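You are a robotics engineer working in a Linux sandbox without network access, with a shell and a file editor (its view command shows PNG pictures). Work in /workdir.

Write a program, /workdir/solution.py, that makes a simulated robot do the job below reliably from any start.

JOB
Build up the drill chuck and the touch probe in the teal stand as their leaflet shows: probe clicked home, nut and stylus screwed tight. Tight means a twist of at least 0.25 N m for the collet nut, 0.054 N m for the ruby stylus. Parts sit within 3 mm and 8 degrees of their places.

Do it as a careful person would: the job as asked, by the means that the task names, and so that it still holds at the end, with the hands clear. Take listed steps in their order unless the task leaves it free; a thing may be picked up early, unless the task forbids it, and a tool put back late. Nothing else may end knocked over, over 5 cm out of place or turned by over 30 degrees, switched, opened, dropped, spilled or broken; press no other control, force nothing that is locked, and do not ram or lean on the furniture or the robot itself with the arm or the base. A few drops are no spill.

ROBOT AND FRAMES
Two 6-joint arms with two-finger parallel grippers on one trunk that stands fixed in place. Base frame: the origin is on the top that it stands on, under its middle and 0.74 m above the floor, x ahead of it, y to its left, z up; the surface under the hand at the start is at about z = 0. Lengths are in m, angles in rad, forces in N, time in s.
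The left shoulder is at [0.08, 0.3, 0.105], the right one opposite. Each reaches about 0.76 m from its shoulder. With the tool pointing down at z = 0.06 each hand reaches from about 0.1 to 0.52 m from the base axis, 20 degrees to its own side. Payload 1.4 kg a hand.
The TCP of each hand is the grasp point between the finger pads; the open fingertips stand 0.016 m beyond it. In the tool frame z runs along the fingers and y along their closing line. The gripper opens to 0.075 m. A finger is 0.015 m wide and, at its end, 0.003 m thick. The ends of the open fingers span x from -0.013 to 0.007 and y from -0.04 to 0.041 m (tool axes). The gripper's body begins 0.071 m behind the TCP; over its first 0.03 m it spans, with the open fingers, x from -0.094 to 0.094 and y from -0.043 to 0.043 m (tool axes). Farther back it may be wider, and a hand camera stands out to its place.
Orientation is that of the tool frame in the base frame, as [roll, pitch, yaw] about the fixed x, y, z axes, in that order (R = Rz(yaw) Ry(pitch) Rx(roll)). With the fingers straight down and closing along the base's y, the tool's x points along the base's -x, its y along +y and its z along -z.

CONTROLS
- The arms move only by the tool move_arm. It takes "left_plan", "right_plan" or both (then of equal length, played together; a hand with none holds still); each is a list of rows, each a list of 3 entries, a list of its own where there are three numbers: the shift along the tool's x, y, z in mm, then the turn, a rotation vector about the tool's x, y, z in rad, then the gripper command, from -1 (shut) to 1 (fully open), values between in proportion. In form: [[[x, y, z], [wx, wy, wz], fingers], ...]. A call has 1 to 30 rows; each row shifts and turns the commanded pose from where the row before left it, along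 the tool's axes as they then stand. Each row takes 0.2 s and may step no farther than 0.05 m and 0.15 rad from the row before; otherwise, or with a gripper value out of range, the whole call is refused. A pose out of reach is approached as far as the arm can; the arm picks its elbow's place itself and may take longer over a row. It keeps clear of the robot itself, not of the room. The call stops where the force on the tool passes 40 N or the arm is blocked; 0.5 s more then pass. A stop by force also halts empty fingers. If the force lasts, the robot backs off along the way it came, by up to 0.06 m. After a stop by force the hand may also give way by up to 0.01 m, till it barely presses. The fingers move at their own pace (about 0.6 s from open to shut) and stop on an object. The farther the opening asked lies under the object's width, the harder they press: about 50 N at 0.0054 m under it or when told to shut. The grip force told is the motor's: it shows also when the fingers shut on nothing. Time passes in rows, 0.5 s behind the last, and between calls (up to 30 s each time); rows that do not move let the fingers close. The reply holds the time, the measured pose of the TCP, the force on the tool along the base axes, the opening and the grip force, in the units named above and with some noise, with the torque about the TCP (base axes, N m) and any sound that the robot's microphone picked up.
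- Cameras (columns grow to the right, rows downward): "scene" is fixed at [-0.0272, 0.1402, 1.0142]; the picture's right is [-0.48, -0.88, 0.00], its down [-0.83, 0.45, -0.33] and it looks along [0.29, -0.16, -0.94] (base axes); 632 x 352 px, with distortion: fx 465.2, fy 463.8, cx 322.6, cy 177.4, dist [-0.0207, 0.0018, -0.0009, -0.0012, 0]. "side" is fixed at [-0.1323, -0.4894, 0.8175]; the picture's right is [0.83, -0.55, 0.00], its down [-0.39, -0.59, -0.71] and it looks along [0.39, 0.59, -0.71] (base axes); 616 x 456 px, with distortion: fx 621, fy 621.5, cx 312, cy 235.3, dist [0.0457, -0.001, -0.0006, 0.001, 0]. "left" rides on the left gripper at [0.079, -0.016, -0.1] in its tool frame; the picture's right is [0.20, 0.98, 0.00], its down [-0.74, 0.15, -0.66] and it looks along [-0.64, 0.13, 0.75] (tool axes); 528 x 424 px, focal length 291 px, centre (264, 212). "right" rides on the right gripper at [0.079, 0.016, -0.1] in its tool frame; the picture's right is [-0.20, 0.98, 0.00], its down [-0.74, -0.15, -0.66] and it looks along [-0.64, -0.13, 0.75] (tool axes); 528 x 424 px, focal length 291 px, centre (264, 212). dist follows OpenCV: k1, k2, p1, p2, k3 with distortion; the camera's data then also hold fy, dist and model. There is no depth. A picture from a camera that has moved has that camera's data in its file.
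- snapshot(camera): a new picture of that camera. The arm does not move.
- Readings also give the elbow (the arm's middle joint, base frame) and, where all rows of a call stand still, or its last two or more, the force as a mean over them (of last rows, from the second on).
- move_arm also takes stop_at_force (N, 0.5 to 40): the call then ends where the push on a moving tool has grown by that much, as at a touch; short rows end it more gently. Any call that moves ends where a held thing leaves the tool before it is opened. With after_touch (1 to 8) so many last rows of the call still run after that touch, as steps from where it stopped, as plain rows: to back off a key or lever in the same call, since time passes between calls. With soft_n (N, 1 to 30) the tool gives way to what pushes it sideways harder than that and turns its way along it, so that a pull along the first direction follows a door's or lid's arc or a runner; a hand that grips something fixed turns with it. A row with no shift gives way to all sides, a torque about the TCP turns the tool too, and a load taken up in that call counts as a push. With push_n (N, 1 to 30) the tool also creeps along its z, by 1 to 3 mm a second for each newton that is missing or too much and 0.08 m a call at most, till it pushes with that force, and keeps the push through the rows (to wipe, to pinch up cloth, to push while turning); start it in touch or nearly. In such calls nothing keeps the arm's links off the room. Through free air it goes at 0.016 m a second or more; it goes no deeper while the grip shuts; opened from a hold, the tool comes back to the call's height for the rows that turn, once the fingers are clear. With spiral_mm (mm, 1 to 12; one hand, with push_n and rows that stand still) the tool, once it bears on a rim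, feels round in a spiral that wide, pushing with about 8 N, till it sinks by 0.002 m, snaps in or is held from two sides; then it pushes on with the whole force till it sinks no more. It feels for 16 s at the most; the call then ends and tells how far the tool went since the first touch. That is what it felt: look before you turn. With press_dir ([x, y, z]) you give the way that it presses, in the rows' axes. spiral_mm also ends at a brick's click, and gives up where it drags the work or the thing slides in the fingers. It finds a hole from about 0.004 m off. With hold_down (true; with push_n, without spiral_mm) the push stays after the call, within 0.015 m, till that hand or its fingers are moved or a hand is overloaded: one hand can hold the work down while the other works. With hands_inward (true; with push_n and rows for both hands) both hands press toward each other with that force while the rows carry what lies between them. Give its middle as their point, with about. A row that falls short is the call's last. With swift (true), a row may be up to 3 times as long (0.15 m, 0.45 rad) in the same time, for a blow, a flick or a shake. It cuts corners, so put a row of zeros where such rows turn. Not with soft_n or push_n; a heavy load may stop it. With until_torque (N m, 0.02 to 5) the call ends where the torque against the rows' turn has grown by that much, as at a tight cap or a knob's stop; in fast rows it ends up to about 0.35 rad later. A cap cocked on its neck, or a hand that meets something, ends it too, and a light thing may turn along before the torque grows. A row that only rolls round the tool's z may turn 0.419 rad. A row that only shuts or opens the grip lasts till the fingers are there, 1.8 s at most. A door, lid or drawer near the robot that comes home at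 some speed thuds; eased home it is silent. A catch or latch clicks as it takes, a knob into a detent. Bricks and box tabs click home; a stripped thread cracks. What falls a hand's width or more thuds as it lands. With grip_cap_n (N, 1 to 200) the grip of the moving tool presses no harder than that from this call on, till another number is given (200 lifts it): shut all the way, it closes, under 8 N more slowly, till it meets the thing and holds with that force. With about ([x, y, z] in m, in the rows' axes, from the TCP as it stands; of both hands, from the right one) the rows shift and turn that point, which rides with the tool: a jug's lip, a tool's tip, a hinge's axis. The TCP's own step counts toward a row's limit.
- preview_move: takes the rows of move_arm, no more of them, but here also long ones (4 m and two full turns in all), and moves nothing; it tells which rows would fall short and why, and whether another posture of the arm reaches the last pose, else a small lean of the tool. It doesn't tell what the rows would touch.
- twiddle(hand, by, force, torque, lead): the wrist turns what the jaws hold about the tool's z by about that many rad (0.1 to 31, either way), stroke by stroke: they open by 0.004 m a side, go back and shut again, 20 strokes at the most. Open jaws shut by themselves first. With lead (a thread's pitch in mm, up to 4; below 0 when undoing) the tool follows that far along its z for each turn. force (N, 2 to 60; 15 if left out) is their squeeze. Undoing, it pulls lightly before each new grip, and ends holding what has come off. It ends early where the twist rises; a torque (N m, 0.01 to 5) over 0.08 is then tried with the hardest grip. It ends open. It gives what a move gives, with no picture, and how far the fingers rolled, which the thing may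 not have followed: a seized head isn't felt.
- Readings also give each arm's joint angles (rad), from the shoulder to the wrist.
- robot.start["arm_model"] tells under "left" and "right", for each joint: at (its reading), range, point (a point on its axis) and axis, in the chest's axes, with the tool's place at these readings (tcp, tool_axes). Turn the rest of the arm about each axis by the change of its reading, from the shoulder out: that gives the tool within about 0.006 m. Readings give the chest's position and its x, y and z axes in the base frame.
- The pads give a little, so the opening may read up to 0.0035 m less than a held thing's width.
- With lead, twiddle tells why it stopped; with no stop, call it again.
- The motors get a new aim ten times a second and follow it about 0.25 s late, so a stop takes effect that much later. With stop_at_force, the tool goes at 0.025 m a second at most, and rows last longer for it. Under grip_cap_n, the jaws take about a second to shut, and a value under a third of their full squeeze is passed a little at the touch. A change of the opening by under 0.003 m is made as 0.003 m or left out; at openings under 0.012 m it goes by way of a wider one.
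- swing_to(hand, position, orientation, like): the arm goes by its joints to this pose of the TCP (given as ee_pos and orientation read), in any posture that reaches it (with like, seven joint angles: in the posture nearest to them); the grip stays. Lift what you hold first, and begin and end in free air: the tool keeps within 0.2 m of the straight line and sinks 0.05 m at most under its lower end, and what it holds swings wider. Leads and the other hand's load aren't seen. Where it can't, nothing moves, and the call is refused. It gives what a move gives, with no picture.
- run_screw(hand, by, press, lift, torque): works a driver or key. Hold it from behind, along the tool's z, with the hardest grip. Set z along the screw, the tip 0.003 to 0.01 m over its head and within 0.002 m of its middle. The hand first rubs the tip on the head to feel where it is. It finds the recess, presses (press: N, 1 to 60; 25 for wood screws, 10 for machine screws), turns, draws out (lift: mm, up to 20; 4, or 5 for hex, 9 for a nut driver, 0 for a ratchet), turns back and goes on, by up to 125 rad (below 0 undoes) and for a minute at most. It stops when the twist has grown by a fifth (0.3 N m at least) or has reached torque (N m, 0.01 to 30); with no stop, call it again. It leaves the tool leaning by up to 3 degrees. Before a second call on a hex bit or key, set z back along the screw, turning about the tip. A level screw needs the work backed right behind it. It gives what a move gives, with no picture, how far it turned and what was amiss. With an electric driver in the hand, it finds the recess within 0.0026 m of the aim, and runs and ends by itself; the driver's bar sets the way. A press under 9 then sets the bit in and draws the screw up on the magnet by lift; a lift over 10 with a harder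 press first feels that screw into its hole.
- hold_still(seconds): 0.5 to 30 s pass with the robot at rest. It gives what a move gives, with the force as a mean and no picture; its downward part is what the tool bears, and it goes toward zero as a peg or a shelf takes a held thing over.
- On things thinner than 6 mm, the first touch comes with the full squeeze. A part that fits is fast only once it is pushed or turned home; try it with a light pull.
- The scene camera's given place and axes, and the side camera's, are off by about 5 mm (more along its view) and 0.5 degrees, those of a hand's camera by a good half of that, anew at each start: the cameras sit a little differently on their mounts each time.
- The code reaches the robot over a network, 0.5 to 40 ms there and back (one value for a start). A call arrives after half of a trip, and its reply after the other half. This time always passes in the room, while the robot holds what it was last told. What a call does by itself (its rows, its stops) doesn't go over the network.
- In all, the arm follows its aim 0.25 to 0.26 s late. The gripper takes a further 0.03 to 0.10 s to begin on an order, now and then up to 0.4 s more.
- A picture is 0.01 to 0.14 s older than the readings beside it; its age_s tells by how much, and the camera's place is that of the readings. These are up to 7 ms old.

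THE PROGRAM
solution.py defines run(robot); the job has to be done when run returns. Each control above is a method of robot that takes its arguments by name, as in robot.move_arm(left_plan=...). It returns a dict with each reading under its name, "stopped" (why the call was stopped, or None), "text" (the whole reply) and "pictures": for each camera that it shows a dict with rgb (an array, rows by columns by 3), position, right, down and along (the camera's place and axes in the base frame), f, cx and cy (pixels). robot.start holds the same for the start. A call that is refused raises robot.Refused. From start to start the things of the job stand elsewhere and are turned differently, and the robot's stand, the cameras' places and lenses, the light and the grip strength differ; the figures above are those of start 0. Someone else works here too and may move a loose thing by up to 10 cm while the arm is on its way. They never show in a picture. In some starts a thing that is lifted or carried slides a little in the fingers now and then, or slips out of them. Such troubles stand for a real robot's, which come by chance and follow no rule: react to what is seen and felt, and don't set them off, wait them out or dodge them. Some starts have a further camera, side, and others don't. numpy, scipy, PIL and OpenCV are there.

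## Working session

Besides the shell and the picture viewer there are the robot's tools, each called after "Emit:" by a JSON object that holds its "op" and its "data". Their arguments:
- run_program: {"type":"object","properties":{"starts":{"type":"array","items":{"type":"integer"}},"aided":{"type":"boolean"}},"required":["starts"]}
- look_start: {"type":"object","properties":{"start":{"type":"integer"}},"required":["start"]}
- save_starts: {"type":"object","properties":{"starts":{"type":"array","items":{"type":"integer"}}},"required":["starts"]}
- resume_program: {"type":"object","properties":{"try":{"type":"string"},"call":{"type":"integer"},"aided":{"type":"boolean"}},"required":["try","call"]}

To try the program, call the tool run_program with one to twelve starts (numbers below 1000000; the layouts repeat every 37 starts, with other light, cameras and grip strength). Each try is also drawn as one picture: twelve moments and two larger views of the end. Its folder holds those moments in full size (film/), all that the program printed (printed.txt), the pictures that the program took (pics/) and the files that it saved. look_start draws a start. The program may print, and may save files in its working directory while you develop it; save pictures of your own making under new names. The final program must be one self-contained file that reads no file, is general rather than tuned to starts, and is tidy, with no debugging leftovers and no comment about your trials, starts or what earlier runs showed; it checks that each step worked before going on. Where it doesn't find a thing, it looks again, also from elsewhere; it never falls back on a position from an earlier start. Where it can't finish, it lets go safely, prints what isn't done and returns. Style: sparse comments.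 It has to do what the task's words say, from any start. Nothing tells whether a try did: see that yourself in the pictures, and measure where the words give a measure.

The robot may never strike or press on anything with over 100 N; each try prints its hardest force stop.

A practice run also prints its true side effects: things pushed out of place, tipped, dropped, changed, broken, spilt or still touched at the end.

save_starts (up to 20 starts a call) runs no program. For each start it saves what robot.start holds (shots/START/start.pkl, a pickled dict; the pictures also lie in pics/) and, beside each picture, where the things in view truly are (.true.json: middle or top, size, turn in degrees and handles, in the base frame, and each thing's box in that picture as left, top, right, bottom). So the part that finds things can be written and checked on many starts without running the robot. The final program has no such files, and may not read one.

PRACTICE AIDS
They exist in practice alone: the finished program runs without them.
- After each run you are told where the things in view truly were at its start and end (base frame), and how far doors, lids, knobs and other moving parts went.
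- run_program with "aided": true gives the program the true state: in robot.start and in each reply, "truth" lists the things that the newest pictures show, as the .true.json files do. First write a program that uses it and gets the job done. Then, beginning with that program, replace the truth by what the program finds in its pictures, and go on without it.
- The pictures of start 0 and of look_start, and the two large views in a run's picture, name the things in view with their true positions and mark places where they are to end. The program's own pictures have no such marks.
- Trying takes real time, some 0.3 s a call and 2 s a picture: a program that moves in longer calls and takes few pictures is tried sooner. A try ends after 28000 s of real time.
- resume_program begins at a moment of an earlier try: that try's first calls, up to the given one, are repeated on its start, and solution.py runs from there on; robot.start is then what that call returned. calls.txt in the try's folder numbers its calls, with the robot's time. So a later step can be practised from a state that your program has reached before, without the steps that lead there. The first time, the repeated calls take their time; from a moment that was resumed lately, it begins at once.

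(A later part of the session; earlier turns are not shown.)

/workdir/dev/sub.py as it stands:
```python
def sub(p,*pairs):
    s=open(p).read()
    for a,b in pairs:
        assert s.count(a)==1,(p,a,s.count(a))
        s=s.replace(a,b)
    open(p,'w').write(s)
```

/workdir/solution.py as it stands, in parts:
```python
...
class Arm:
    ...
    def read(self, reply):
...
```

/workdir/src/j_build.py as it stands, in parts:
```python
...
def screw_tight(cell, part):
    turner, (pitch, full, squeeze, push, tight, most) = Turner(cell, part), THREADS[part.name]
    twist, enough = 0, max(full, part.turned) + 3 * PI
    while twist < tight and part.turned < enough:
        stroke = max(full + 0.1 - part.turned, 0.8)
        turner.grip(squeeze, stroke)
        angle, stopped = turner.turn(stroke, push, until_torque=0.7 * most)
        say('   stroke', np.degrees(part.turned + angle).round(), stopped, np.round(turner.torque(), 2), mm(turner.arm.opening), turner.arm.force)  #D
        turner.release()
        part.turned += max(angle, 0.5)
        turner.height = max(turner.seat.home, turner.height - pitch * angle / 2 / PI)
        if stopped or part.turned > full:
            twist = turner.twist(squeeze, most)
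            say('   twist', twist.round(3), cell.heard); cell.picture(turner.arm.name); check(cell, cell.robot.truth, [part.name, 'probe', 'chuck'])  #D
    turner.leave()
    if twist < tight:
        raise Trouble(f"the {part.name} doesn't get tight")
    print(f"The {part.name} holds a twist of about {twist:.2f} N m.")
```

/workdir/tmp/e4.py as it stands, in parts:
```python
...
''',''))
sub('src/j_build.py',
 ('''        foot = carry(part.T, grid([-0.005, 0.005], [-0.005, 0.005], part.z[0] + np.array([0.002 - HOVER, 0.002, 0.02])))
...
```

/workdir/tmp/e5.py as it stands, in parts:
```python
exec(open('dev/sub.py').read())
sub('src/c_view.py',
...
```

```bash
cd /workdir && python - <<'EOF'
exec(open('dev/sub.py').read())
sub('src/j_build.py',('''part.name, 'probe', 'chuck'])  #D
''','''part.name, 'probe', 'chuck'])  #D
            if part.turned < full and twist < 0.25:  # this early, so slight a twist may be the joints' friction
                twist = 0
'''))
EOF
./build.sh; sed -n '/^def screw_tight/,/^    print/p' solution.py; cp solution.py dev/final_045.py; cp -r src dev/src_045; python -m pyflakes solution.py 2>&1 | head
```

```text
2151 solution.py
def screw_tight(cell, part):
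    turner, (pitch, full, squeeze, push, tight, most) = Turner(cell, part), THREADS[part.name]
    twist, enough = 0, max(full, part.turned) + 3 * PI
    while twist < tight and part.turned < enough:
        stroke = max(full + 0.1 - part.turned, 0.8)
        turner.grip(squeeze, stroke)
        angle, stopped = turner.turn(stroke, push, until_torque=0.7 * most)
        turner.release()
        part.turned += max(angle, 0.5)
        turner.height = max(turner.seat.home, turner.height - pitch * angle / 2 / PI)
        if stopped or part.turned > full:
            twist = turner.twist(squeeze, most)
            if part.turned < full and twist < 0.25:  # this early, so slight a twist may be the joints' friction
                twist = 0
    turner.leave()
    if twist < tight:
        raise Trouble(f"the {part.name} doesn't get tight")
    print(f"The {part.name} holds a twist of about {twist:.2f} N m.")
python3.13: No module named pyflakes
```

Emit:
{"op": "run_program", "data": {"starts": [137,139,140,141,142,144,145,146]}}

```text
start 137: the program ran to its end; ended at 1387 s after 980 calls; force stops 0; side effects: none; picture: runs/045_start137/film.png
truly, at the start (base frame, m): collet chuck middle [0.319, 0.222, 0.022], turned 170.0 degrees; gold collet middle [0.127, -0.128, 0.016], turned 72.0 degrees; twist drill middle [0.199, -0.24, 0.052], turned -90.0 degrees; probe shank middle [0.203, 0.226, 0.02], turned 20.0 degrees; collet nut middle [0.247, -0.189, 0.032], turned -100.0 degrees; touch probe middle [0.356, -0.085, 0.02], turned -25.0 degrees; ruby stylus middle [0.261, -0.24, 0.047], turned -90.0 degrees; brass wedge middle [0.303, -0.319, 0.016], turned -87.0 degrees; aluminium billet middle [0.301, -0.4, 0.018], turned -2.0 degrees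; sliding jaw middle [0.21, -0.338, 0.011], turned -92.0 degrees; fixed jaw middle [0.21, -0.402, 0.011], turned -92.0 degrees; leaflet middle [0.525, -0.082, 0.133], turned -89.0 degrees; leaflet middle [0.514, -0.58, 0.133], turned -90.0 degrees
truly, at the end (base frame, m): collet chuck middle [0.257, 0.017, 0.071], turned -92.0 degrees; twist drill middle [0.257, 0.017, 0.156], turned -20.0 degrees; probe shank middle [0.257, -0.077, 0.064], turned -92.0 degrees; collet nut middle [0.257, 0.017, 0.133], turned 25.0 degrees; touch probe middle [0.257, -0.077, 0.132], turned -40.0 degrees; ruby stylus middle [0.257, -0.077, 0.187], turned 87.0 degrees; fixed jaw middle [0.21, -0.402, 0.011], turned -92.0 degrees; aluminium billet middle [0.301, -0.4, 0.018], turned -2.0 degrees; sliding jaw middle [0.21, -0.338, 0.011], turned -92.0 degrees; brass wedge middle [0.303, -0.319, 0.016], turned -87.0 degrees; leaflet middle [0.514, -0.58, 0.133], turned -90.0 degrees; fixed jaw middle [0.21, -0.758, 0.011], turned 92.0 degrees; aluminium billet middle [0.301, -0.76, 0.018], turned 2.0 degrees
The chuck is built in.
The shank is built in.
Trouble with the collet: the collet slipped out of the fingers.
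The collet is built in.
The drill is built in.
The nut holds a twist of about 0.42 N m.
The nut is built in.
The probe clicked.
The probe is built in.
The stylus holds a twist of about 0.15 N m.
The stylus is built in.

start 139: the program ran to its end; ended at 1375 s after 987 calls; force stops 0; side effects: none; picture: runs/045_start139/film.png
truly, at the start (base frame, m): collet chuck middle [0.156, 0.08, 0.02], turned 66.0 degrees; gold collet middle [0.157, 0.027, 0.016], turned 144.0 degrees; twist drill middle [0.199, -0.24, 0.052], turned -90.0 degrees; probe shank middle [0.114, 0.133, 0.017], turned 7.0 degrees; collet nut middle [0.251, -0.187, 0.032], turned -91.0 degrees; touch probe middle [0.376, -0.183, 0.02], turned -95.0 degrees; ruby stylus middle [0.261, -0.24, 0.047], turned -90.0 degrees; brass wedge middle [0.303, -0.319, 0.016], turned -87.0 degrees; aluminium billet middle [0.301, -0.4, 0.018], turned -2.0 degrees; sliding jaw middle [0.21, -0.338, 0.011], turned -92.0 degrees; fixed jaw middle [0.21, -0.402, 0.011], turned -92.0 degrees; leaflet middle [0.522, -0.063, 0.133], turned -93.0 degrees; leaflet middle [0.514, -0.58, 0.133], turned -90.0 degrees
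truly, at the end (base frame, m): collet chuck middle [0.257, 0.017, 0.071], turned 88.0 degrees; gold collet middle [0.257, 0.017, 0.124], turned 146.0 degrees; twist drill middle [0.257, 0.017, 0.156], turned -26.0 degrees; probe shank middle [0.257, -0.077, 0.064], turned 88.0 degrees; collet nut middle [0.257, 0.017, 0.133], turned -82.0 degrees; touch probe middle [0.257, -0.077, 0.132], turned 70.0 degrees; ruby stylus middle [0.257, -0.077, 0.187], turned 86.0 degrees; fixed jaw middle [0.21, -0.402, 0.011], turned -92.0 degrees; aluminium billet middle [0.301, -0.4, 0.018], turned -2.0 degrees; sliding jaw middle [0.21, -0.338, 0.011], turned -92.0 degrees; brass wedge middle [0.303, -0.319, 0.016], turned -87.0 degrees; leaflet middle [0.514, -0.58, 0.133], turned -90.0 degrees; fixed jaw middle [0.21, -0.758, 0.011], turned 92.0 degrees; aluminium billet middle [0.301, -0.76, 0.018], turned 2.0 degrees
The chuck is built in.
The shank is built in.
The collet is built in.
The drill is built in.
The nut holds a twist of about 0.57 N m.
The nut is built in.
The probe clicked.
The probe is built in.
The stylus holds a twist of about 0.15 N m.
The stylus is built in.

start 140: the program ran to its end; ended at 1525 s after 1002 calls; force stops 0; side effects: none; picture: runs/045_start140/film.png
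truly, at the start (base frame, m): collet chuck middle [0.144, 0.006, 0.022], turned 177.0 degrees; gold collet middle [0.344, 0.17, 0.016], turned -68.0 degrees; twist drill middle [0.199, -0.14, 0.052], turned -90.0 degrees; probe shank middle [0.162, 0.175, 0.02], turned -135.0 degrees; collet nut middle [0.256, -0.094, 0.032], turned -84.0 degrees; touch probe middle [0.258, 0.192, 0.02], turned 83.0 degrees; ruby stylus middle [0.261, -0.14, 0.047], turned -90.0 degrees; aluminium billet middle [0.301, -0.3, 0.018], turned -2.0 degrees; brass wedge middle [0.303, -0.219, 0.016], turned -87.0 degrees; leaflet middle [0.514, -0.48, 0.133], turned -90.0 degrees; fixed jaw middle [0.21, -0.302, 0.011], turned -92.0 degrees; leaflet middle [0.502, 0.178, 0.133], turned -82.0 degrees; sliding jaw middle [0.21, -0.238, 0.011], turned -92.0 degrees; aluminium billet middle [0.301, -0.66, 0.018], turned 2.0 degrees; fixed jaw middle [0.21, -0.658, 0.011], turned 92.0 degrees
truly, at the end (base frame, m): collet chuck middle [0.257, 0.117, 0.071], turned -92.0 degrees; gold collet middle [0.257, 0.117, 0.124], turned -63.0 degrees; twist drill middle [0.257, 0.118, 0.156], turned -79.0 degrees; probe shank middle [0.257, 0.023, 0.064], turned -92.0 degrees; collet nut middle [0.257, 0.117, 0.133], turned -73.0 degrees; touch probe middle [0.257, 0.023, 0.132], turned -43.0 degrees; ruby stylus middle [0.257, 0.023, 0.187], turned -176.0 degrees; fixed jaw middle [0.21, -0.302, 0.011], turned -92.0 degrees; aluminium billet middle [0.301, -0.3, 0.018], turned -2.0 degrees; sliding jaw middle [0.21, -0.238, 0.011], turned -92.0 degrees; brass wedge middle [0.303, -0.219, 0.016], turned -87.0 degrees; fixed jaw middle [0.21, -0.658, 0.011], turned 92.0 degrees; leaflet middle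 [0.514, -0.48, 0.133], turned -90.0 degrees; aluminium billet middle [0.301, -0.66, 0.018], turned 2.0 degrees; sliding jaw middle [0.21, -0.722, 0.011], turned 92.0 degrees; leaflet middle [0.502, 0.178, 0.133], turned -82.0 degrees
The chuck is built in.
The shank is built in.
The collet is built in.
The drill is built in.
Trouble with the nut: the nut isn't where it was.
The nut holds a twist of about 0.53 N m.
The nut is built in.
The probe clicked.
The probe is built in.
The stylus holds a twist of about 0.17 N m.
The stylus is built in.

start 141: the program ran to its end; ended at 1443 s after 1019 calls; force stops 0; side effects: none; picture: runs/045_start141/film.png
truly, at the start (base frame, m): collet chuck middle [0.146, 0.038, 0.022], turned -99.0 degrees; gold collet middle [0.154, 0.178, 0.016], turned 62.0 degrees; twist drill middle [0.199, -0.14, 0.052], turned -90.0 degrees; probe shank middle [0.258, 0.296, 0.018], turned -88.0 degrees; collet nut middle [0.256, -0.093, 0.032], turned -85.0 degrees; touch probe middle [0.359, 0.11, 0.02], turned -153.0 degrees; ruby stylus middle [0.261, -0.14, 0.047], turned -90.0 degrees; aluminium billet middle [0.301, -0.3, 0.018], turned -2.0 degrees; brass wedge middle [0.303, -0.219, 0.016], turned -87.0 degrees; fixed jaw middle [0.21, -0.302, 0.011], turned -92.0 degrees; leaflet middle [0.514, -0.48, 0.133], turned -90.0 degrees; sliding jaw middle [0.21, -0.238, 0.011], turned -92.0 degrees; leaflet middle [0.519, 0.01, 0.133], turned -94.0 degrees; aluminium billet middle [0.301, -0.66, 0.018], turned 2.0 degrees; fixed jaw middle [0.21, -0.658, 0.011], turned 92.0 degrees
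truly, at the end (base frame, m): collet chuck middle [0.257, 0.117, 0.071], turned -92.0 degrees; gold collet middle [0.257, 0.117, 0.124], turned 111.0 degrees; twist drill middle [0.257, 0.117, 0.156], turned -82.0 degrees; probe shank middle [0.257, 0.023, 0.064], turned -92.0 degrees; collet nut middle [0.257, 0.117, 0.133], turned -86.0 degrees; touch probe middle [0.257, 0.023, 0.132], turned -26.0 degrees; ruby stylus middle [0.257, 0.023, 0.187], turned 99.0 degrees; fixed jaw middle [0.21, -0.302, 0.011], turned -92.0 degrees; aluminium billet middle [0.301, -0.3, 0.018], turned -2.0 degrees; sliding jaw middle [0.21, -0.238, 0.011], turned -92.0 degrees; fixed jaw middle [0.21, -0.658, 0.011], turned 92.0 degrees; brass wedge middle [0.303, -0.219, 0.016], turned -87.0 degrees; leaflet middle [0.514, -0.48, 0.133], turned -90.0 degrees; aluminium billet middle [0.301, -0.66, 0.018], turned 2.0 degrees; sliding jaw middle [0.21, -0.722, 0.011], turned 92.0 degrees
The chuck is built in.
The shank is built in.
The collet is built in.
The drill is built in.
The nut holds a twist of about 0.38 N m.
The nut is built in.
The probe clicked.
The probe is built in.
The stylus holds a twist of about 0.16 N m.
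The stylus is built in.

start 142: the program ran to its end; ended at 1594 s after 1145 calls; force stops 0; side effects: none; picture: runs/045_start142/film.png
truly, at the start (base frame, m): collet chuck middle [0.326, 0.204, 0.022], turned -2.0 degrees; gold collet middle [0.349, 0.068, 0.016], turned -169.0 degrees; twist drill middle [0.199, -0.24, 0.052], turned -90.0 degrees; probe shank middle [0.357, -0.123, 0.022], turned -147.0 degrees; collet nut middle [0.259, -0.194, 0.032], turned -98.0 degrees; touch probe middle [0.174, -0.101, 0.02], turned -169.0 degrees; ruby stylus middle [0.261, -0.24, 0.047], turned -90.0 degrees; brass wedge middle [0.303, -0.319, 0.016], turned -87.0 degrees; aluminium billet middle [0.301, -0.4, 0.018], turned -2.0 degrees; sliding jaw middle [0.21, -0.338, 0.011], turned -92.0 degrees; fixed jaw middle [0.21, -0.402, 0.011], turned -92.0 degrees; leaflet middle [0.511, -0.062, 0.133], turned -96.0 degrees; leaflet middle [0.514, -0.58, 0.133], turned -90.0 degrees
truly, at the end (base frame, m): collet chuck middle [0.257, 0.017, 0.071], turned -92.0 degrees; gold collet middle [0.257, 0.017, 0.124], turned 178.0 degrees; twist drill middle [0.257, 0.017, 0.156], turned -10.0 degrees; probe shank middle [0.257, -0.077, 0.064], turned 88.0 degrees; collet nut middle [0.257, 0.017, 0.133], turned -123.0 degrees; touch probe middle [0.257, -0.077, 0.132], turned 1.0 degrees; ruby stylus middle [0.257, -0.077, 0.187], turned 25.0 degrees; fixed jaw middle [0.21, -0.402, 0.011], turned -92.0 degrees; aluminium billet middle [0.301, -0.4, 0.018], turned -2.0 degrees; sliding jaw middle [0.21, -0.338, 0.011], turned -92.0 degrees; brass wedge middle [0.303, -0.319, 0.016], turned -87.0 degrees; leaflet middle [0.514, -0.58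, 0.133], turned -90.0 degrees; fixed jaw middle [0.21, -0.758, 0.011], turned 92.0 degrees; aluminium billet middle [0.301, -0.76, 0.018], turned 2.0 degrees
The chuck is built in.
The shank is built in.
Trouble with the collet: the collet isn't where it was.
Trouble with the collet: the collet isn't where it was.
Trouble with the collet: the collet slipped out of the fingers.
The collet is built in.
The drill is built in.
The nut holds a twist of about 0.53 N m.
The nut is built in.
The probe clicked.
The probe is built in.
The stylus holds a twist of about 0.16 N m.
The stylus is built in.

start 144: the program ran to its end; ended at 1528 s after 1048 calls; force stops 0; side effects: none; picture: runs/045_start144/film.png
truly, at the start (base frame, m): collet chuck middle [0.308, 0.251, 0.022], turned 101.0 degrees; gold collet middle [0.174, 0.038, 0.016], turned 177.0 degrees; twist drill middle [0.199, -0.24, 0.052], turned -90.0 degrees; probe shank middle [0.197, 0.227, 0.02], turned 140.0 degrees; collet nut middle [0.262, -0.189, 0.032], turned -88.0 degrees; touch probe middle [0.069, -0.154, 0.02], turned -107.0 degrees; ruby stylus middle [0.261, -0.24, 0.047], turned -90.0 degrees; brass wedge middle [0.303, -0.319, 0.016], turned -87.0 degrees; aluminium billet middle [0.301, -0.4, 0.018], turned -2.0 degrees; sliding jaw middle [0.21, -0.338, 0.011], turned -92.0 degrees; fixed jaw middle [0.21, -0.402, 0.011], turned -92.0 degrees; leaflet middle [0.499, -0.025, 0.133], turned -83.0 degrees; leaflet middle [0.514, -0.58, 0.133], turned -90.0 degrees
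truly, at the end (base frame, m): collet chuck middle [0.257, 0.017, 0.071], turned -92.0 degrees; twist drill middle [0.257, 0.017, 0.156], turned -20.0 degrees; probe shank middle [0.257, -0.077, 0.064], turned 88.0 degrees; collet nut middle [0.257, 0.017, 0.133], turned -84.0 degrees; touch probe middle [0.257, -0.077, 0.132], turned -84.0 degrees; ruby stylus middle [0.257, -0.077, 0.187], turned 86.0 degrees; fixed jaw middle [0.21, -0.402, 0.011], turned -92.0 degrees; aluminium billet middle [0.301, -0.4, 0.018], turned -2.0 degrees; sliding jaw middle [0.21, -0.338, 0.011], turned -92.0 degrees; brass wedge middle [0.303, -0.319, 0.016], turned -87.0 degrees; leaflet middle [0.514, -0.58, 0.133], turned -90.0 degrees; fixed jaw middle [0.21, -0.758, 0.011], turned 92.0 degrees; aluminium billet middle [0.301, -0.76, 0.018], turned 2.0 degrees
The chuck is built in.
The shank is built in.
The collet is built in.
The drill is built in.
The nut holds a twist of about 0.56 N m.
The nut is built in.
The probe clicked.
The probe is built in.
The stylus holds a twist of about 0.17 N m.
The stylus is built in.

start 145: the program ran to its end; ended at 1429 s after 1014 calls; force stops 0; side effects: none; picture: runs/045_start145/film.png
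truly, at the start (base frame, m): collet chuck middle [0.234, 0.408, 0.019], turned -6.0 degrees; gold collet middle [0.141, 0.178, 0.016], turned -124.0 degrees; twist drill middle [0.199, -0.04, 0.052], turned -90.0 degrees; probe shank middle [0.361, 0.089, 0.02], turned 116.0 degrees; collet nut middle [0.261, 0.019, 0.032], turned -92.0 degrees; touch probe middle [0.099, 0.136, 0.02], turned -17.0 degrees; ruby stylus middle [0.261, -0.04, 0.047], turned -90.0 degrees; leaflet middle [0.514, -0.38, 0.133], turned -90.0 degrees; leaflet middle [0.514, 0.17, 0.133], turned -90.0 degrees; aluminium billet middle [0.301, -0.2, 0.018], turned -2.0 degrees; brass wedge middle [0.303, -0.119, 0.016], turned -87.0 degrees; fixed jaw middle [0.21, -0.202, 0.011], turned -92.0 degrees; sliding jaw middle [0.21, -0.138, 0.011], turned -92.0 degrees; aluminium billet middle [0.301, -0.56, 0.018], turned 2.0 degrees; fixed jaw middle [0.21, -0.558, 0.011], turned 92.0 degrees; sliding jaw middle [0.21, -0.622, 0.011], turned 92.0 degrees
truly, at the end (base frame, m): collet chuck middle [0.257, 0.217, 0.071], turned -92.0 degrees; gold collet middle [0.257, 0.217, 0.124], turned -96.0 degrees; twist drill middle [0.257, 0.217, 0.156], turned -29.0 degrees; probe shank middle [0.257, 0.123, 0.064], turned -92.0 degrees; collet nut middle [0.257, 0.217, 0.133], turned -144.0 degrees; touch probe middle [0.257, 0.123, 0.132], turned -33.0 degrees; ruby stylus middle [0.257, 0.123, 0.187], turned 157.0 degrees; fixed jaw middle [0.21, -0.558, 0.011], turned 92.0 degrees; aluminium billet middle [0.301, -0.56, 0.018], turned 2.0 degrees; sliding jaw middle [0.21, -0.622, 0.011], turned 92.0 degrees; fixed jaw middle [0.21, -0.202, 0.011], turned -92.0 degrees; aluminium billet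 middle [0.301, -0.2, 0.018], turned -2.0 degrees; leaflet middle [0.514, -0.38, 0.133], turned -90.0 degrees; sliding jaw middle [0.21, -0.138, 0.011], turned -92.0 degrees; brass wedge middle [0.303, -0.119, 0.016], turned -87.0 degrees; leaflet middle [0.514, 0.17, 0.133], turned -90.0 degrees
The chuck is built in.
The shank is built in.
The collet is built in.
The drill is built in.
The nut holds a twist of about 0.52 N m.
The nut is built in.
The probe clicked.
The probe is built in.
The stylus holds a twist of about 0.16 N m.
The stylus is built in.

start 146: the program ran to its end; ended at 1620 s after 1082 calls; force stops 0; side effects: none; picture: runs/045_start146/film.png
truly, at the start (base frame, m): collet chuck middle [0.312, 0.181, 0.022], turned 9.0 degrees; gold collet middle [0.045, -0.09, 0.016], turned 113.0 degrees; twist drill middle [0.199, -0.14, 0.052], turned -90.0 degrees; probe shank middle [0.325, 0.004, 0.02], turned 49.0 degrees; collet nut middle [0.263, -0.09, 0.032], turned -86.0 degrees; touch probe middle [0.186, 0.029, 0.02], turned -47.0 degrees; ruby stylus middle [0.261, -0.14, 0.047], turned -90.0 degrees; aluminium billet middle [0.301, -0.3, 0.018], turned -2.0 degrees; brass wedge middle [0.303, -0.219, 0.016], turned -87.0 degrees; leaflet middle [0.514, -0.48, 0.133], turned -90.0 degrees; fixed jaw middle [0.21, -0.302, 0.011], turned -92.0 degrees; sliding jaw middle [0.21, -0.238, 0.011], turned -92.0 degrees; leaflet middle [0.508, -0.011, 0.133], turned -92.0 degrees; aluminium billet middle [0.301, -0.66, 0.018], turned 2.0 degrees; fixed jaw middle [0.21, -0.658, 0.011], turned 92.0 degrees
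truly, at the end (base frame, m): collet chuck middle [0.257, 0.117, 0.071], turned -92.0 degrees; gold collet middle [0.257, 0.117, 0.124], turned 96.0 degrees; twist drill middle [0.257, 0.117, 0.156], turned -79.0 degrees; probe shank middle [0.257, 0.023, 0.064], turned -92.0 degrees; collet nut middle [0.257, 0.117, 0.133], turned -94.0 degrees; touch probe middle [0.257, 0.023, 0.132], turned -13.0 degrees; ruby stylus middle [0.257, 0.023, 0.187], turned -174.0 degrees; fixed jaw middle [0.21, -0.302, 0.011], turned -92.0 degrees; aluminium billet middle [0.301, -0.3, 0.018], turned -2.0 degrees; sliding jaw middle [0.21, -0.238, 0.011], turned -92.0 degrees; brass wedge middle [0.303, -0.219, 0.016], turned -87.0 degrees; fixed jaw middle [0.21, -0.658, 0.011], turned 92.0 degrees; leaflet middle [0.514, -0.48, 0.133], turned -90.0 degrees; aluminium billet middle [0.301, -0.66, 0.018], turned 2.0 degrees; sliding jaw middle [0.21, -0.722, 0.011], turned 92.0 degrees
The chuck is built in.
The shank is built in.
The collet is built in.
The drill is built in.
The nut holds a twist of about 0.57 N m.
The nut is built in.
Trouble with the probe: the probe isn't where it was.
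The probe clicked.
The probe is built in.
The stylus holds a twist of about 0.14 N m.
The stylus is built in.
```

View /workdir/runs/045_start142/film.png

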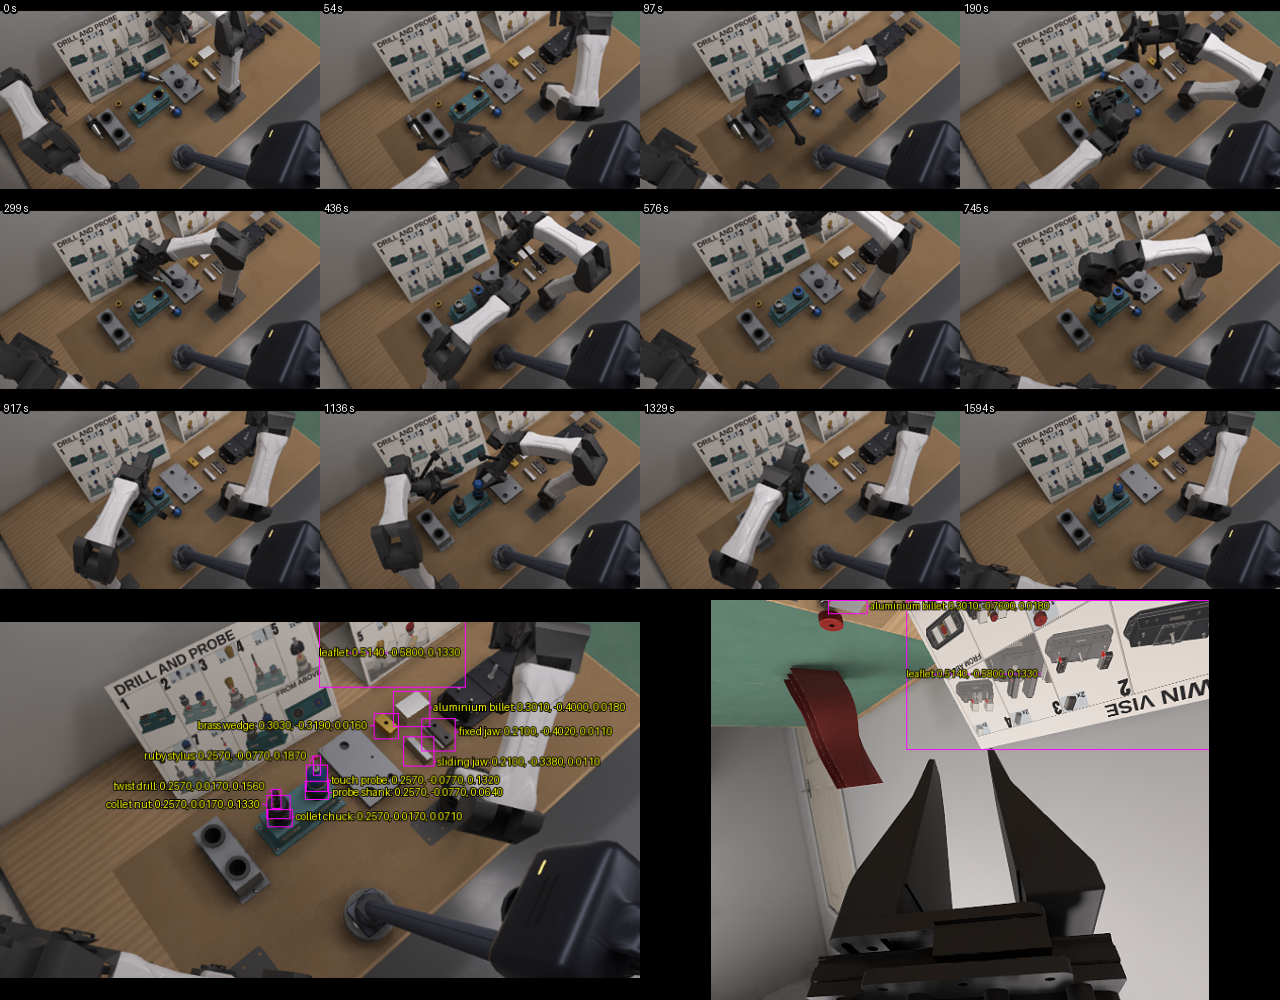

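Emit:
{"op": "run_program", "data": {"starts": [147,148,149,150,152,154,155,166]}}

```text
start 147: the program ran to its end; ended at 1592 s after 1055 calls; force stops 0; side effects: none; picture: runs/046_start147/film.png
truly, at the start (base frame, m): collet chuck middle [0.415, 0.008, 0.023], turned 19.0 degrees; gold collet middle [0.086, -0.148, 0.016], turned -146.0 degrees; twist drill middle [0.199, -0.14, 0.052], turned -90.0 degrees; probe shank middle [0.196, 0.076, 0.017], turned -104.0 degrees; collet nut middle [0.25, -0.085, 0.032], turned -77.0 degrees; touch probe middle [0.354, 0.108, 0.02], turned -11.0 degrees; ruby stylus middle [0.261, -0.14, 0.047], turned -90.0 degrees; aluminium billet middle [0.301, -0.3, 0.018], turned -2.0 degrees; brass wedge middle [0.303, -0.219, 0.016], turned -87.0 degrees; leaflet middle [0.514, -0.48, 0.133], turned -90.0 degrees; fixed jaw middle [0.21, -0.302, 0.011], turned -92.0 degrees; sliding jaw middle [0.21, -0.238, 0.011], turned -92.0 degrees; leaflet middle [0.522, 0.081, 0.133], turned -88.0 degrees; aluminium billet middle [0.301, -0.66, 0.018], turned 2.0 degrees; fixed jaw middle [0.21, -0.658, 0.011], turned 92.0 degrees
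truly, at the end (base frame, m): collet chuck middle [0.257, 0.117, 0.071], turned 88.0 degrees; gold collet middle [0.257, 0.117, 0.124], turned -85.0 degrees; twist drill middle [0.257, 0.117, 0.156], turned -40.0 degrees; probe shank middle [0.257, 0.023, 0.064], turned 88.0 degrees; collet nut middle [0.257, 0.117, 0.133], turned -97.0 degrees; touch probe middle [0.257, 0.023, 0.132], turned -44.0 degrees; ruby stylus middle [0.258, 0.023, 0.187], turned 104.0 degrees; fixed jaw middle [0.21, -0.302, 0.011], turned -92.0 degrees; aluminium billet middle [0.301, -0.3, 0.018], turned -2.0 degrees; sliding jaw middle [0.21, -0.238, 0.011], turned -92.0 degrees; brass wedge middle [0.303, -0.219, 0.016], turned -87.0 degrees; leaflet middle [0.514, -0.48, 0.133], turned -90.0 degrees; fixed jaw middle [0.21, -0.658, 0.011], turned 92.0 degrees; aluminium billet middle [0.301, -0.66, 0.018], turned 2.0 degrees; sliding jaw middle [0.21, -0.722, 0.011], turned 92.0 degrees
The chuck is built in.
Trouble with the shank: the shank slipped out of the fingers.
The shank is built in.
The collet is built in.
The drill is built in.
The nut holds a twist of about 0.53 N m.
The nut is built in.
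Trouble with the probe: the probe isn't where it was.
Trouble with the probe: the probe slipped out of the fingers.
Trouble with the probe: the probe slipped out of the fingers.
The probe clicked.
The probe is built in.
The stylus holds a twist of about 0.19 N m.
The stylus is built in.

start 148: the program ran to its end; ended at 1345 s after 898 calls; force stops 0; side effects: none; picture: runs/046_start148/film.png
truly, at the start (base frame, m): collet chuck middle [0.347, 0.047, 0.022], turned 165.0 degrees; gold collet middle [0.127, 0.047, 0.016], turned -58.0 degrees; twist drill middle [0.199, -0.14, 0.052], turned -90.0 degrees; probe shank middle [0.409, 0.224, 0.018], turned 171.0 degrees; collet nut middle [0.271, -0.085, 0.032], turned -100.0 degrees; touch probe middle [0.38, 0.127, 0.02], turned 4.0 degrees; ruby stylus middle [0.261, -0.14, 0.047], turned -90.0 degrees; aluminium billet middle [0.301, -0.3, 0.018], turned -2.0 degrees; brass wedge middle [0.303, -0.219, 0.016], turned -87.0 degrees; leaflet middle [0.514, -0.48, 0.133], turned -90.0 degrees; fixed jaw middle [0.21, -0.302, 0.011], turned -92.0 degrees; sliding jaw middle [0.21, -0.238, 0.011], turned -92.0 degrees; leaflet middle [0.53, 0.072, 0.133], turned -90.0 degrees; aluminium billet middle [0.301, -0.66, 0.018], turned 2.0 degrees; fixed jaw middle [0.21, -0.658, 0.011], turned 92.0 degrees
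truly, at the end (base frame, m): collet chuck middle [0.257, 0.117, 0.071], turned 88.0 degrees; gold collet middle [0.257, 0.117, 0.124], turned -91.0 degrees; twist drill middle [0.257, 0.117, 0.156], turned -80.0 degrees; probe shank middle [0.257, 0.023, 0.064], turned 88.0 degrees; collet nut middle [0.257, 0.117, 0.133], turned -104.0 degrees; touch probe middle [0.257, 0.023, 0.132], turned -61.0 degrees; ruby stylus middle [0.257, 0.023, 0.187], turned 79.0 degrees; fixed jaw middle [0.21, -0.302, 0.011], turned -92.0 degrees; aluminium billet middle [0.301, -0.3, 0.018], turned -2.0 degrees; sliding jaw middle [0.21, -0.238, 0.011], turned -92.0 degrees; brass wedge middle [0.303, -0.219, 0.016], turned -87.0 degrees; leaflet middle [0.514, -0.48, 0.133], turned -90.0 degrees; fixed jaw middle [0.21, -0.658, 0.011], turned 92.0 degrees; aluminium billet middle [0.301, -0.66, 0.018], turned 2.0 degrees; sliding jaw middle [0.21, -0.722, 0.011], turned 92.0 degrees
The chuck is built in.
The shank is built in.
The collet is built in.
The drill is built in.
The nut holds a twist of about 0.51 N m.
The nut is built in.
The probe clicked.
The probe is built in.
The stylus holds a twist of about 0.20 N m.
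The stylus is built in.

start 149: the program ran to its end; ended at 1638 s after 1098 calls; force stops 0; side effects: none; picture: runs/046_start149/film.png
truly, at the start (base frame, m): collet chuck middle [0.334, 0.361, 0.022], turned -171.0 degrees; gold collet middle [0.126, -0.058, 0.016], turned 114.0 degrees; twist drill middle [0.199, -0.14, 0.052], turned -90.0 degrees; probe shank middle [0.331, 0.089, 0.02], turned -50.0 degrees; collet nut middle [0.269, -0.089, 0.032], turned -97.0 degrees; touch probe middle [0.368, 0.198, 0.02], turned 58.0 degrees; ruby stylus middle [0.261, -0.14, 0.047], turned -90.0 degrees; aluminium billet middle [0.301, -0.3, 0.018], turned -2.0 degrees; brass wedge middle [0.303, -0.219, 0.016], turned -87.0 degrees; leaflet middle [0.514, -0.48, 0.133], turned -90.0 degrees; fixed jaw middle [0.21, -0.302, 0.011], turned -92.0 degrees; sliding jaw middle [0.21, -0.238, 0.011], turned -92.0 degrees; leaflet middle [0.528, 0.075, 0.133], turned -91.0 degrees
truly, at the end (base frame, m): collet chuck middle [0.257, 0.117, 0.071], turned 88.0 degrees; gold collet middle [0.257, 0.117, 0.124], turned 177.0 degrees; twist drill middle [0.257, 0.117, 0.156], turned -69.0 degrees; probe shank middle [0.257, 0.023, 0.064], turned 88.0 degrees; collet nut middle [0.257, 0.117, 0.133], turned -86.0 degrees; touch probe middle [0.257, 0.023, 0.132], turned -110.0 degrees; ruby stylus middle [0.257, 0.023, 0.187], turned 34.0 degrees; fixed jaw middle [0.21, -0.302, 0.011], turned -92.0 degrees; aluminium billet middle [0.301, -0.3, 0.018], turned -2.0 degrees; sliding jaw middle [0.21, -0.238, 0.011], turned -92.0 degrees; brass wedge middle [0.303, -0.219, 0.016], turned -87.0 degrees; fixed jaw middle [0.21, -0.658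, 0.011], turned 92.0 degrees; leaflet middle [0.514, -0.48, 0.133], turned -90.0 degrees; aluminium billet middle [0.301, -0.66, 0.018], turned 2.0 degrees; sliding jaw middle [0.21, -0.722, 0.011], turned 92.0 degrees
Trouble with the chuck: the chuck isn't where it was.
The chuck is built in.
The shank is built in.
The collet is built in.
The drill is built in.
Trouble with the nut: the nut isn't where it was.
The nut holds a twist of about 0.54 N m.
The nut is built in.
The probe clicked.
The probe is built in.
The stylus holds a twist of about 0.13 N m.
The stylus is built in.

start 150: the program ran to its end; ended at 1417 s after 962 calls; force stops 0; side effects: none; picture: runs/046_start150/film.png
truly, at the start (base frame, m): collet chuck middle [0.368, 0.175, 0.021], turned -38.0 degrees; gold collet middle [0.112, -0.121, 0.016], turned -25.0 degrees; twist drill middle [0.199, -0.14, 0.052], turned -90.0 degrees; probe shank middle [0.363, 0.075, 0.02], turned 86.0 degrees; collet nut middle [0.265, -0.083, 0.032], turned -80.0 degrees; touch probe middle [0.172, 0.144, 0.02], turned 100.0 degrees; ruby stylus middle [0.261, -0.14, 0.047], turned -90.0 degrees; aluminium billet middle [0.301, -0.3, 0.018], turned -2.0 degrees; brass wedge middle [0.303, -0.219, 0.016], turned -87.0 degrees; fixed jaw middle [0.21, -0.302, 0.011], turned -92.0 degrees; leaflet middle [0.514, -0.48, 0.133], turned -90.0 degrees; sliding jaw middle [0.21, -0.238, 0.011], turned -92.0 degrees; leaflet middle [0.507, 0.095, 0.133], turned -96.0 degrees; aluminium billet middle [0.301, -0.66, 0.018], turned 2.0 degrees; fixed jaw middle [0.21, -0.658, 0.011], turned 92.0 degrees
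truly, at the end (base frame, m): collet chuck middle [0.257, 0.117, 0.071], turned -92.0 degrees; gold collet middle [0.257, 0.117, 0.124], turned 37.0 degrees; twist drill middle [0.257, 0.117, 0.156], turned -61.0 degrees; probe shank middle [0.257, 0.023, 0.064], turned -92.0 degrees; collet nut middle [0.257, 0.117, 0.133], turned -84.0 degrees; touch probe middle [0.257, 0.023, 0.132], turned 44.0 degrees; ruby stylus middle [0.257, 0.023, 0.187], turned 92.0 degrees; fixed jaw middle [0.21, -0.302, 0.011], turned -92.0 degrees; aluminium billet middle [0.301, -0.3, 0.018], turned -2.0 degrees; sliding jaw middle [0.21, -0.238, 0.011], turned -92.0 degrees; fixed jaw middle [0.21, -0.658, 0.011], turned 92.0 degrees; brass wedge middle [0.303, -0.219, 0.016], turned -87.0 degrees; aluminium billet middle [0.301, -0.66, 0.018], turned 2.0 degrees; leaflet middle [0.514, -0.48, 0.133], turned -90.0 degrees; sliding jaw middle [0.21, -0.722, 0.011], turned 92.0 degrees
The chuck is built in.
The shank is built in.
The collet is built in.
The drill is built in.
The nut holds a twist of about 0.52 N m.
The nut is built in.
The probe clicked.
The probe is built in.
The stylus holds a twist of about 0.17 N m.
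The stylus is built in.

start 152: the program ran to its end; ended at 1613 s after 1101 calls; force stops 0; side effects: none; picture: runs/046_start152/film.png
truly, at the start (base frame, m): collet chuck middle [0.362, 0.154, 0.022], turned -124.0 degrees; gold collet middle [0.156, 0.033, 0.016], turned 6.0 degrees; twist drill middle [0.199, -0.14, 0.052], turned -90.0 degrees; probe shank middle [0.406, 0.249, 0.018], turned 23.0 degrees; collet nut middle [0.251, -0.086, 0.032], turned -98.0 degrees; touch probe middle [0.353, -0.033, 0.02], turned 64.0 degrees; ruby stylus middle [0.261, -0.14, 0.047], turned -90.0 degrees; aluminium billet middle [0.301, -0.3, 0.018], turned -2.0 degrees; brass wedge middle [0.303, -0.219, 0.016], turned -87.0 degrees; leaflet middle [0.514, -0.48, 0.133], turned -90.0 degrees; fixed jaw middle [0.21, -0.302, 0.011], turned -92.0 degrees; sliding jaw middle [0.21, -0.238, 0.011], turned -92.0 degrees; leaflet middle [0.548, 0.058, 0.133], turned -92.0 degrees
truly, at the end (base frame, m): collet chuck middle [0.257, 0.117, 0.071], turned -92.0 degrees; twist drill middle [0.257, 0.117, 0.156], turned -62.0 degrees; probe shank middle [0.257, 0.023, 0.064], turned -92.0 degrees; collet nut middle [0.257, 0.117, 0.133], turned -147.0 degrees; touch probe middle [0.257, 0.023, 0.132], turned -3.0 degrees; ruby stylus middle [0.257, 0.023, 0.187], turned 121.0 degrees; fixed jaw middle [0.21, -0.302, 0.011], turned -92.0 degrees; aluminium billet middle [0.301, -0.3, 0.018], turned -2.0 degrees; sliding jaw middle [0.21, -0.238, 0.011], turned -92.0 degrees; brass wedge middle [0.303, -0.219, 0.016], turned -87.0 degrees; leaflet middle [0.514, -0.48, 0.133], turned -90.0 degrees; fixed jaw middle [0.21, -0.658, 0.011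], turned 92.0 degrees; aluminium billet middle [0.301, -0.66, 0.018], turned 2.0 degrees; sliding jaw middle [0.21, -0.722, 0.011], turned 92.0 degrees
The chuck is built in.
Trouble with the shank: the shank slipped out of the fingers.
The shank is built in.
The collet is built in.
The drill is built in.
The nut holds a twist of about 0.39 N m.
The nut is built in.
Trouble with the probe: the probe slipped out of the fingers.
The probe clicked.
The probe is built in.
The stylus holds a twist of about 0.19 N m.
The stylus is built in.

start 154: the program ran to its end; ended at 1487 s after 1009 calls; force stops 0; side effects: none; picture: runs/046_start154/film.png
truly, at the start (base frame, m): collet chuck middle [0.33, 0.241, 0.022], turned -109.0 degrees; gold collet middle [0.137, 0.099, 0.016], turned -46.0 degrees; twist drill middle [0.199, -0.04, 0.052], turned -90.0 degrees; probe shank middle [0.342, 0.121, 0.02], turned -105.0 degrees; collet nut middle [0.275, 0.009, 0.032], turned -85.0 degrees; touch probe middle [0.058, 0.109, 0.02], turned -150.0 degrees; ruby stylus middle [0.261, -0.04, 0.047], turned -90.0 degrees; leaflet middle [0.514, -0.38, 0.133], turned -90.0 degrees; aluminium billet middle [0.301, -0.2, 0.018], turned -2.0 degrees; leaflet middle [0.517, 0.16, 0.133], turned -90.0 degrees; brass wedge middle [0.303, -0.119, 0.016], turned -87.0 degrees; fixed jaw middle [0.21, -0.202, 0.011], turned -92.0 degrees; sliding jaw middle [0.21, -0.138, 0.011], turned -92.0 degrees; aluminium billet middle [0.301, -0.56, 0.018], turned 2.0 degrees; fixed jaw middle [0.21, -0.558, 0.011], turned 92.0 degrees; sliding jaw middle [0.21, -0.622, 0.011], turned 92.0 degrees
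truly, at the end (base frame, m): collet chuck middle [0.257, 0.217, 0.071], turned -92.0 degrees; gold collet middle [0.257, 0.217, 0.124], turned -2.0 degrees; twist drill middle [0.257, 0.217, 0.156], turned -31.0 degrees; probe shank middle [0.257, 0.123, 0.064], turned 88.0 degrees; collet nut middle [0.257, 0.217, 0.133], turned 3.0 degrees; touch probe middle [0.257, 0.123, 0.132], turned -31.0 degrees; ruby stylus middle [0.257, 0.123, 0.187], turned -132.0 degrees; fixed jaw middle [0.21, -0.558, 0.011], turned 92.0 degrees; aluminium billet middle [0.301, -0.56, 0.018], turned 2.0 degrees; sliding jaw middle [0.21, -0.622, 0.011], turned 92.0 degrees; fixed jaw middle [0.21, -0.202, 0.011], turned -92.0 degrees; leaflet middle [0.514, -0.38, 0.133], turned -90.0 degrees; aluminium billet middle [0.301, -0.2, 0.018], turned -2.0 degrees; sliding jaw middle [0.21, -0.138, 0.011], turned -92.0 degrees; brass wedge middle [0.303, -0.119, 0.016], turned -87.0 degrees; leaflet middle [0.517, 0.16, 0.133], turned -90.0 degrees
Trouble with the chuck: the chuck isn't home.
The chuck is built in.
The shank is built in.
The collet is built in.
The drill is built in.
The nut holds a twist of about 0.48 N m.
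The nut is built in.
The probe clicked.
The probe is built in.
The stylus holds a twist of about 0.14 N m.
The stylus is built in.

start 155: the program ran to its end; ended at 1425 s after 996 calls; force stops 0; side effects: none; picture: runs/046_start155/film.png
truly, at the start (base frame, m): collet chuck middle [0.123, 0.165, 0.022], turned -162.0 degrees; gold collet middle [0.175, -0.013, 0.016], turned -99.0 degrees; twist drill middle [0.199, -0.19, 0.052], turned -90.0 degrees; probe shank middle [0.352, -0.011, 0.02], turned 27.0 degrees; collet nut middle [0.251, -0.143, 0.032], turned -82.0 degrees; touch probe middle [0.346, 0.11, 0.02], turned -102.0 degrees; ruby stylus middle [0.261, -0.19, 0.047], turned -90.0 degrees; brass wedge middle [0.303, -0.269, 0.016], turned -87.0 degrees; aluminium billet middle [0.301, -0.35, 0.018], turned -2.0 degrees; sliding jaw middle [0.21, -0.288, 0.011], turned -92.0 degrees; fixed jaw middle [0.21, -0.352, 0.011], turned -92.0 degrees; leaflet middle [0.514, -0.53, 0.133], turned -90.0 degrees; leaflet middle [0.525, 0.006, 0.133], turned -92.0 degrees; aluminium billet middle [0.301, -0.71, 0.018], turned 2.0 degrees
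truly, at the end (base frame, m): collet chuck middle [0.257, 0.067, 0.071], turned -92.0 degrees; gold collet middle [0.257, 0.067, 0.124], turned -81.0 degrees; twist drill middle [0.257, 0.067, 0.156], turned -89.0 degrees; probe shank middle [0.257, -0.027, 0.064], turned 88.0 degrees; collet nut middle [0.257, 0.067, 0.133], turned -89.0 degrees; touch probe middle [0.257, -0.027, 0.132], turned -83.0 degrees; ruby stylus middle [0.257, -0.027, 0.187], turned 35.0 degrees; fixed jaw middle [0.21, -0.352, 0.011], turned -92.0 degrees; aluminium billet middle [0.301, -0.35, 0.018], turned -2.0 degrees; sliding jaw middle [0.21, -0.288, 0.011], turned -92.0 degrees; brass wedge middle [0.303, -0.269, 0.016], turned -87.0 degrees; leaflet middle [0.514, -0.53, 0.133], turned -90.0 degrees; fixed jaw middle [0.21, -0.708, 0.011], turned 92.0 degrees; aluminium billet middle [0.301, -0.71, 0.018], turned 2.0 degrees; sliding jaw middle [0.21, -0.772, 0.011], turned 92.0 degrees
The chuck is built in.
The shank is built in.
The collet is built in.
The drill is built in.
The nut holds a twist of about 0.51 N m.
The nut is built in.
The probe clicked.
The probe is built in.
The stylus holds a twist of about 0.11 N m.
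The stylus is built in.

start 166: the program ran to its end; ended at 1460 s after 1014 calls; force stops 0; side effects: none; picture: runs/046_start166/film.png
truly, at the start (base frame, m): collet chuck middle [0.248, 0.505, 0.022], turned 14.0 degrees; gold collet middle [0.379, 0.159, 0.016], turned -161.0 degrees; twist drill middle [0.199, 0.06, 0.052], turned -90.0 degrees; probe shank middle [0.372, 0.358, 0.018], turned 141.0 degrees; collet nut middle [0.25, 0.105, 0.032], turned -89.0 degrees; touch probe middle [0.355, 0.238, 0.02], turned -100.0 degrees; ruby stylus middle [0.261, 0.06, 0.047], turned -90.0 degrees; leaflet middle [0.514, -0.28, 0.133], turned -90.0 degrees; leaflet middle [0.521, 0.284, 0.133], turned -90.0 degrees; aluminium billet middle [0.301, -0.46, 0.018], turned 2.0 degrees; aluminium billet middle [0.301, -0.1, 0.018], turned -2.0 degrees; fixed jaw middle [0.21, -0.102, 0.011], turned -92.0 degrees; brass wedge middle [0.303, -0.019, 0.016], turned -87.0 degrees; sliding jaw middle [0.21, -0.038, 0.011], turned -92.0 degrees
truly, at the end (base frame, m): collet chuck middle [0.257, 0.317, 0.071], turned -92.0 degrees; gold collet middle [0.257, 0.317, 0.124], turned -90.0 degrees; twist drill middle [0.257, 0.317, 0.156], turned -10.0 degrees; probe shank middle [0.257, 0.223, 0.064], turned 88.0 degrees; collet nut middle [0.257, 0.317, 0.133], turned -55.0 degrees; touch probe middle [0.257, 0.223, 0.132], turned 56.0 degrees; ruby stylus middle [0.257, 0.223, 0.187], turned -93.0 degrees; leaflet middle [0.521, 0.284, 0.133], turned -90.0 degrees; leaflet middle [0.514, -0.28, 0.133], turned -90.0 degrees; fixed jaw middle [0.21, -0.102, 0.011], turned -92.0 degrees; aluminium billet middle [0.301, -0.1, 0.018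], turned -2.0 degrees
The chuck is built in.
The shank is built in.
The collet is built in.
The drill is built in.
The nut holds a twist of about 0.56 N m.
The nut is built in.
The probe clicked.
The probe is built in.
The stylus holds a twist of about 0.13 N m.
The stylus is built in.
```

```bash
cd /workdir; head -5 runs/046_start154/calls.txt | cut -c1-250; for r in runs/045_* runs/046_*; do echo "$r pics $(ls $r/pics/*.png | wc -l) $(grep -oiE 'heard[^\"]{0,30}|thud|crack|blocked|force on the tool[a-z ]*' $r/calls.txt | sort | uniq -c | tr '\n' ';')"; done; ls runs/046_start154/pics | grep png | head -50 | tr '\n' ' '
```

```text
1 3.3 s move_arm
2 4.6 s move_arm
3 7.1 s move_arm
4 9.5 s move_arm
5 10.5 s hold_still
runs/045_start137 pics 104 
runs/045_start139 pics 103 
runs/045_start140 pics 114 
runs/045_start141 pics 110 
runs/045_start142 pics 122 
runs/045_start144 pics 114 
runs/045_start145 pics 113 
runs/045_start146 pics 133 
runs/046_start147 pics 120 
runs/046_start148 pics 104 
runs/046_start149 pics 124 
runs/046_start150 pics 110 
runs/046_start152 pics 126 
runs/046_start154 pics 116 
runs/046_start155 pics 106 
runs/046_start166 pics 105 
000_left.png 000_right.png 000_scene.png 000_side.png 007_scene.png 008_side.png 012_left.png 016_left.png 020_left.png 024_left.png 027_left.png 032_left.png 036_left.png 043_right.png 049_right.png 053_right.png 056_right.png 060_right.png 063_right.png 067_right.png 076_left.png 090_left.png 096_left.png 1059_left.png 1060_right.png 112_left.png 119_left.png 139_left.png 145_left.png 149_right.png 152_right.png 157_left.png 158_right.png 192_left.png 193_right.png 201_left.png 223_left.png 224_right.png 227_left.png 233_right.png 236_scene.png 237_side.png 239_left.png 241_right.png 244_left.png 249_right.png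 255_right.png 274_right.png 280_right.png 284_left.png 
```

```bash
cd /workdir && sed -n '155,290p' runs/046_start154/calls.txt | awk '{printf "%s:%s:%s ", $1,$2,substr($4,1,4)}'; python - <<'EOF'
import cv2,numpy as np
P='/workdir/runs/046_start154/pics/'
ims=[]
for n in ('193_right','201_left','223_left','224_right','227_left','233_right','239_left','241_right','274_right'):
    im=cv2.imread(P+n+'.png');cv2.putText(im,n,(5,20),0,.7,(0,255,255),2);ims.append(im)
cv2.imwrite('/workdir/tmp/m.png',np.vstack([np.hstack(ims[i:i+3]) for i in (0,3,6)]))
EOF
```

```text
155:278.9:move 156:279.6:move 157:280.3:move 158:281.1:move 159:281.8:move 160:282.5:move 161:283.2:move 162:283.9:move 163:284.9:move 164:285.8:move 165:287.7:move 166:288.7:hold 167:288.7:snap 168:288.8:snap 169:296.2:move 170:302.8:move 171:303.5:move 172:304.4:move 173:308.5:move 174:309.5:hold 175:309.5:snap 176:310.7:move 177:311.6:move 178:312.4:move 179:313.1:move 180:313.8:move 181:316.8:move 182:317.5:move 183:318.3:move 184:319.0:move 185:321.1:move 186:322.0:move 187:323.7:move 188:325.5:move 189:326.2:move 190:327.1:move 191:328.6:move 192:329.4:move 193:331.3:move 194:332.3:hold 195:332.3:snap 196:332.4:snap 197:334.8:move 198:335.8:hold 199:335.8:snap 200:340.0:move 201:346.8:move 202:348.9:move 203:349.9:hold 204:349.9:snap 205:356.5:move 206:358.6:move 207:358.6:snap 208:358.6:snap 209:366.3:hold 210:366.4:snap 211:367.4:hold 212:367.4:snap 213:373.3:move 214:374.3:hold 215:374.3:snap 216:381.3:move 217:382.6:move 218:383.6:hold 219:383.6:snap 220:390.6:move 221:391.5:move 222:397.7:move 223:397.7:prev 224:398.7:hold 225:398.8:snap 226:400.2:move 227:400.9:move 228:401.8:move 229:402.5:move 230:403.5:move 231:404.2:move 232:404.9:move 233:405.6:move 234:406.4:move 235:407.1:move 236:407.8:move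 237:408.5:move 238:409.9:move 239:410.9:move 240:412.2:move 241:413.7:move 242:414.7:hold 243:414.7:snap 244:424.3:move 245:426.2:move 246:427.1:move 247:428.1:hold 248:428.1:snap 249:435.3:move 250:436.2:move 251:437.2:hold 252:437.3:snap 253:444.1:move 254:450.3:move 255:451.3:hold 256:451.3:snap 257:452.7:move 258:453.4:move 259:454.1:move 260:454.9:move 261:455.6:move 262:456.3:move 263:457.0:move 264:457.8:move 265:458.5:move 266:459.5:hold 267:459.5:snap 268:459.8:snap 269:460.9:move 270:461.7:move 271:462.4:move 272:463.1:move 273:463.9:move 274:464.7:move 275:465.4:move 276:466.1:move 277:466.9:move 278:467.6:move 279:468.3:move 280:469.0:move 281:469.9:move 282:470.9:move 283:472.0:move 284:473.1:move 285:474.0:move 286:474.8:move 287:475.5:move 288:476.2:move 289:476.9:move 290:477.6:move 
```

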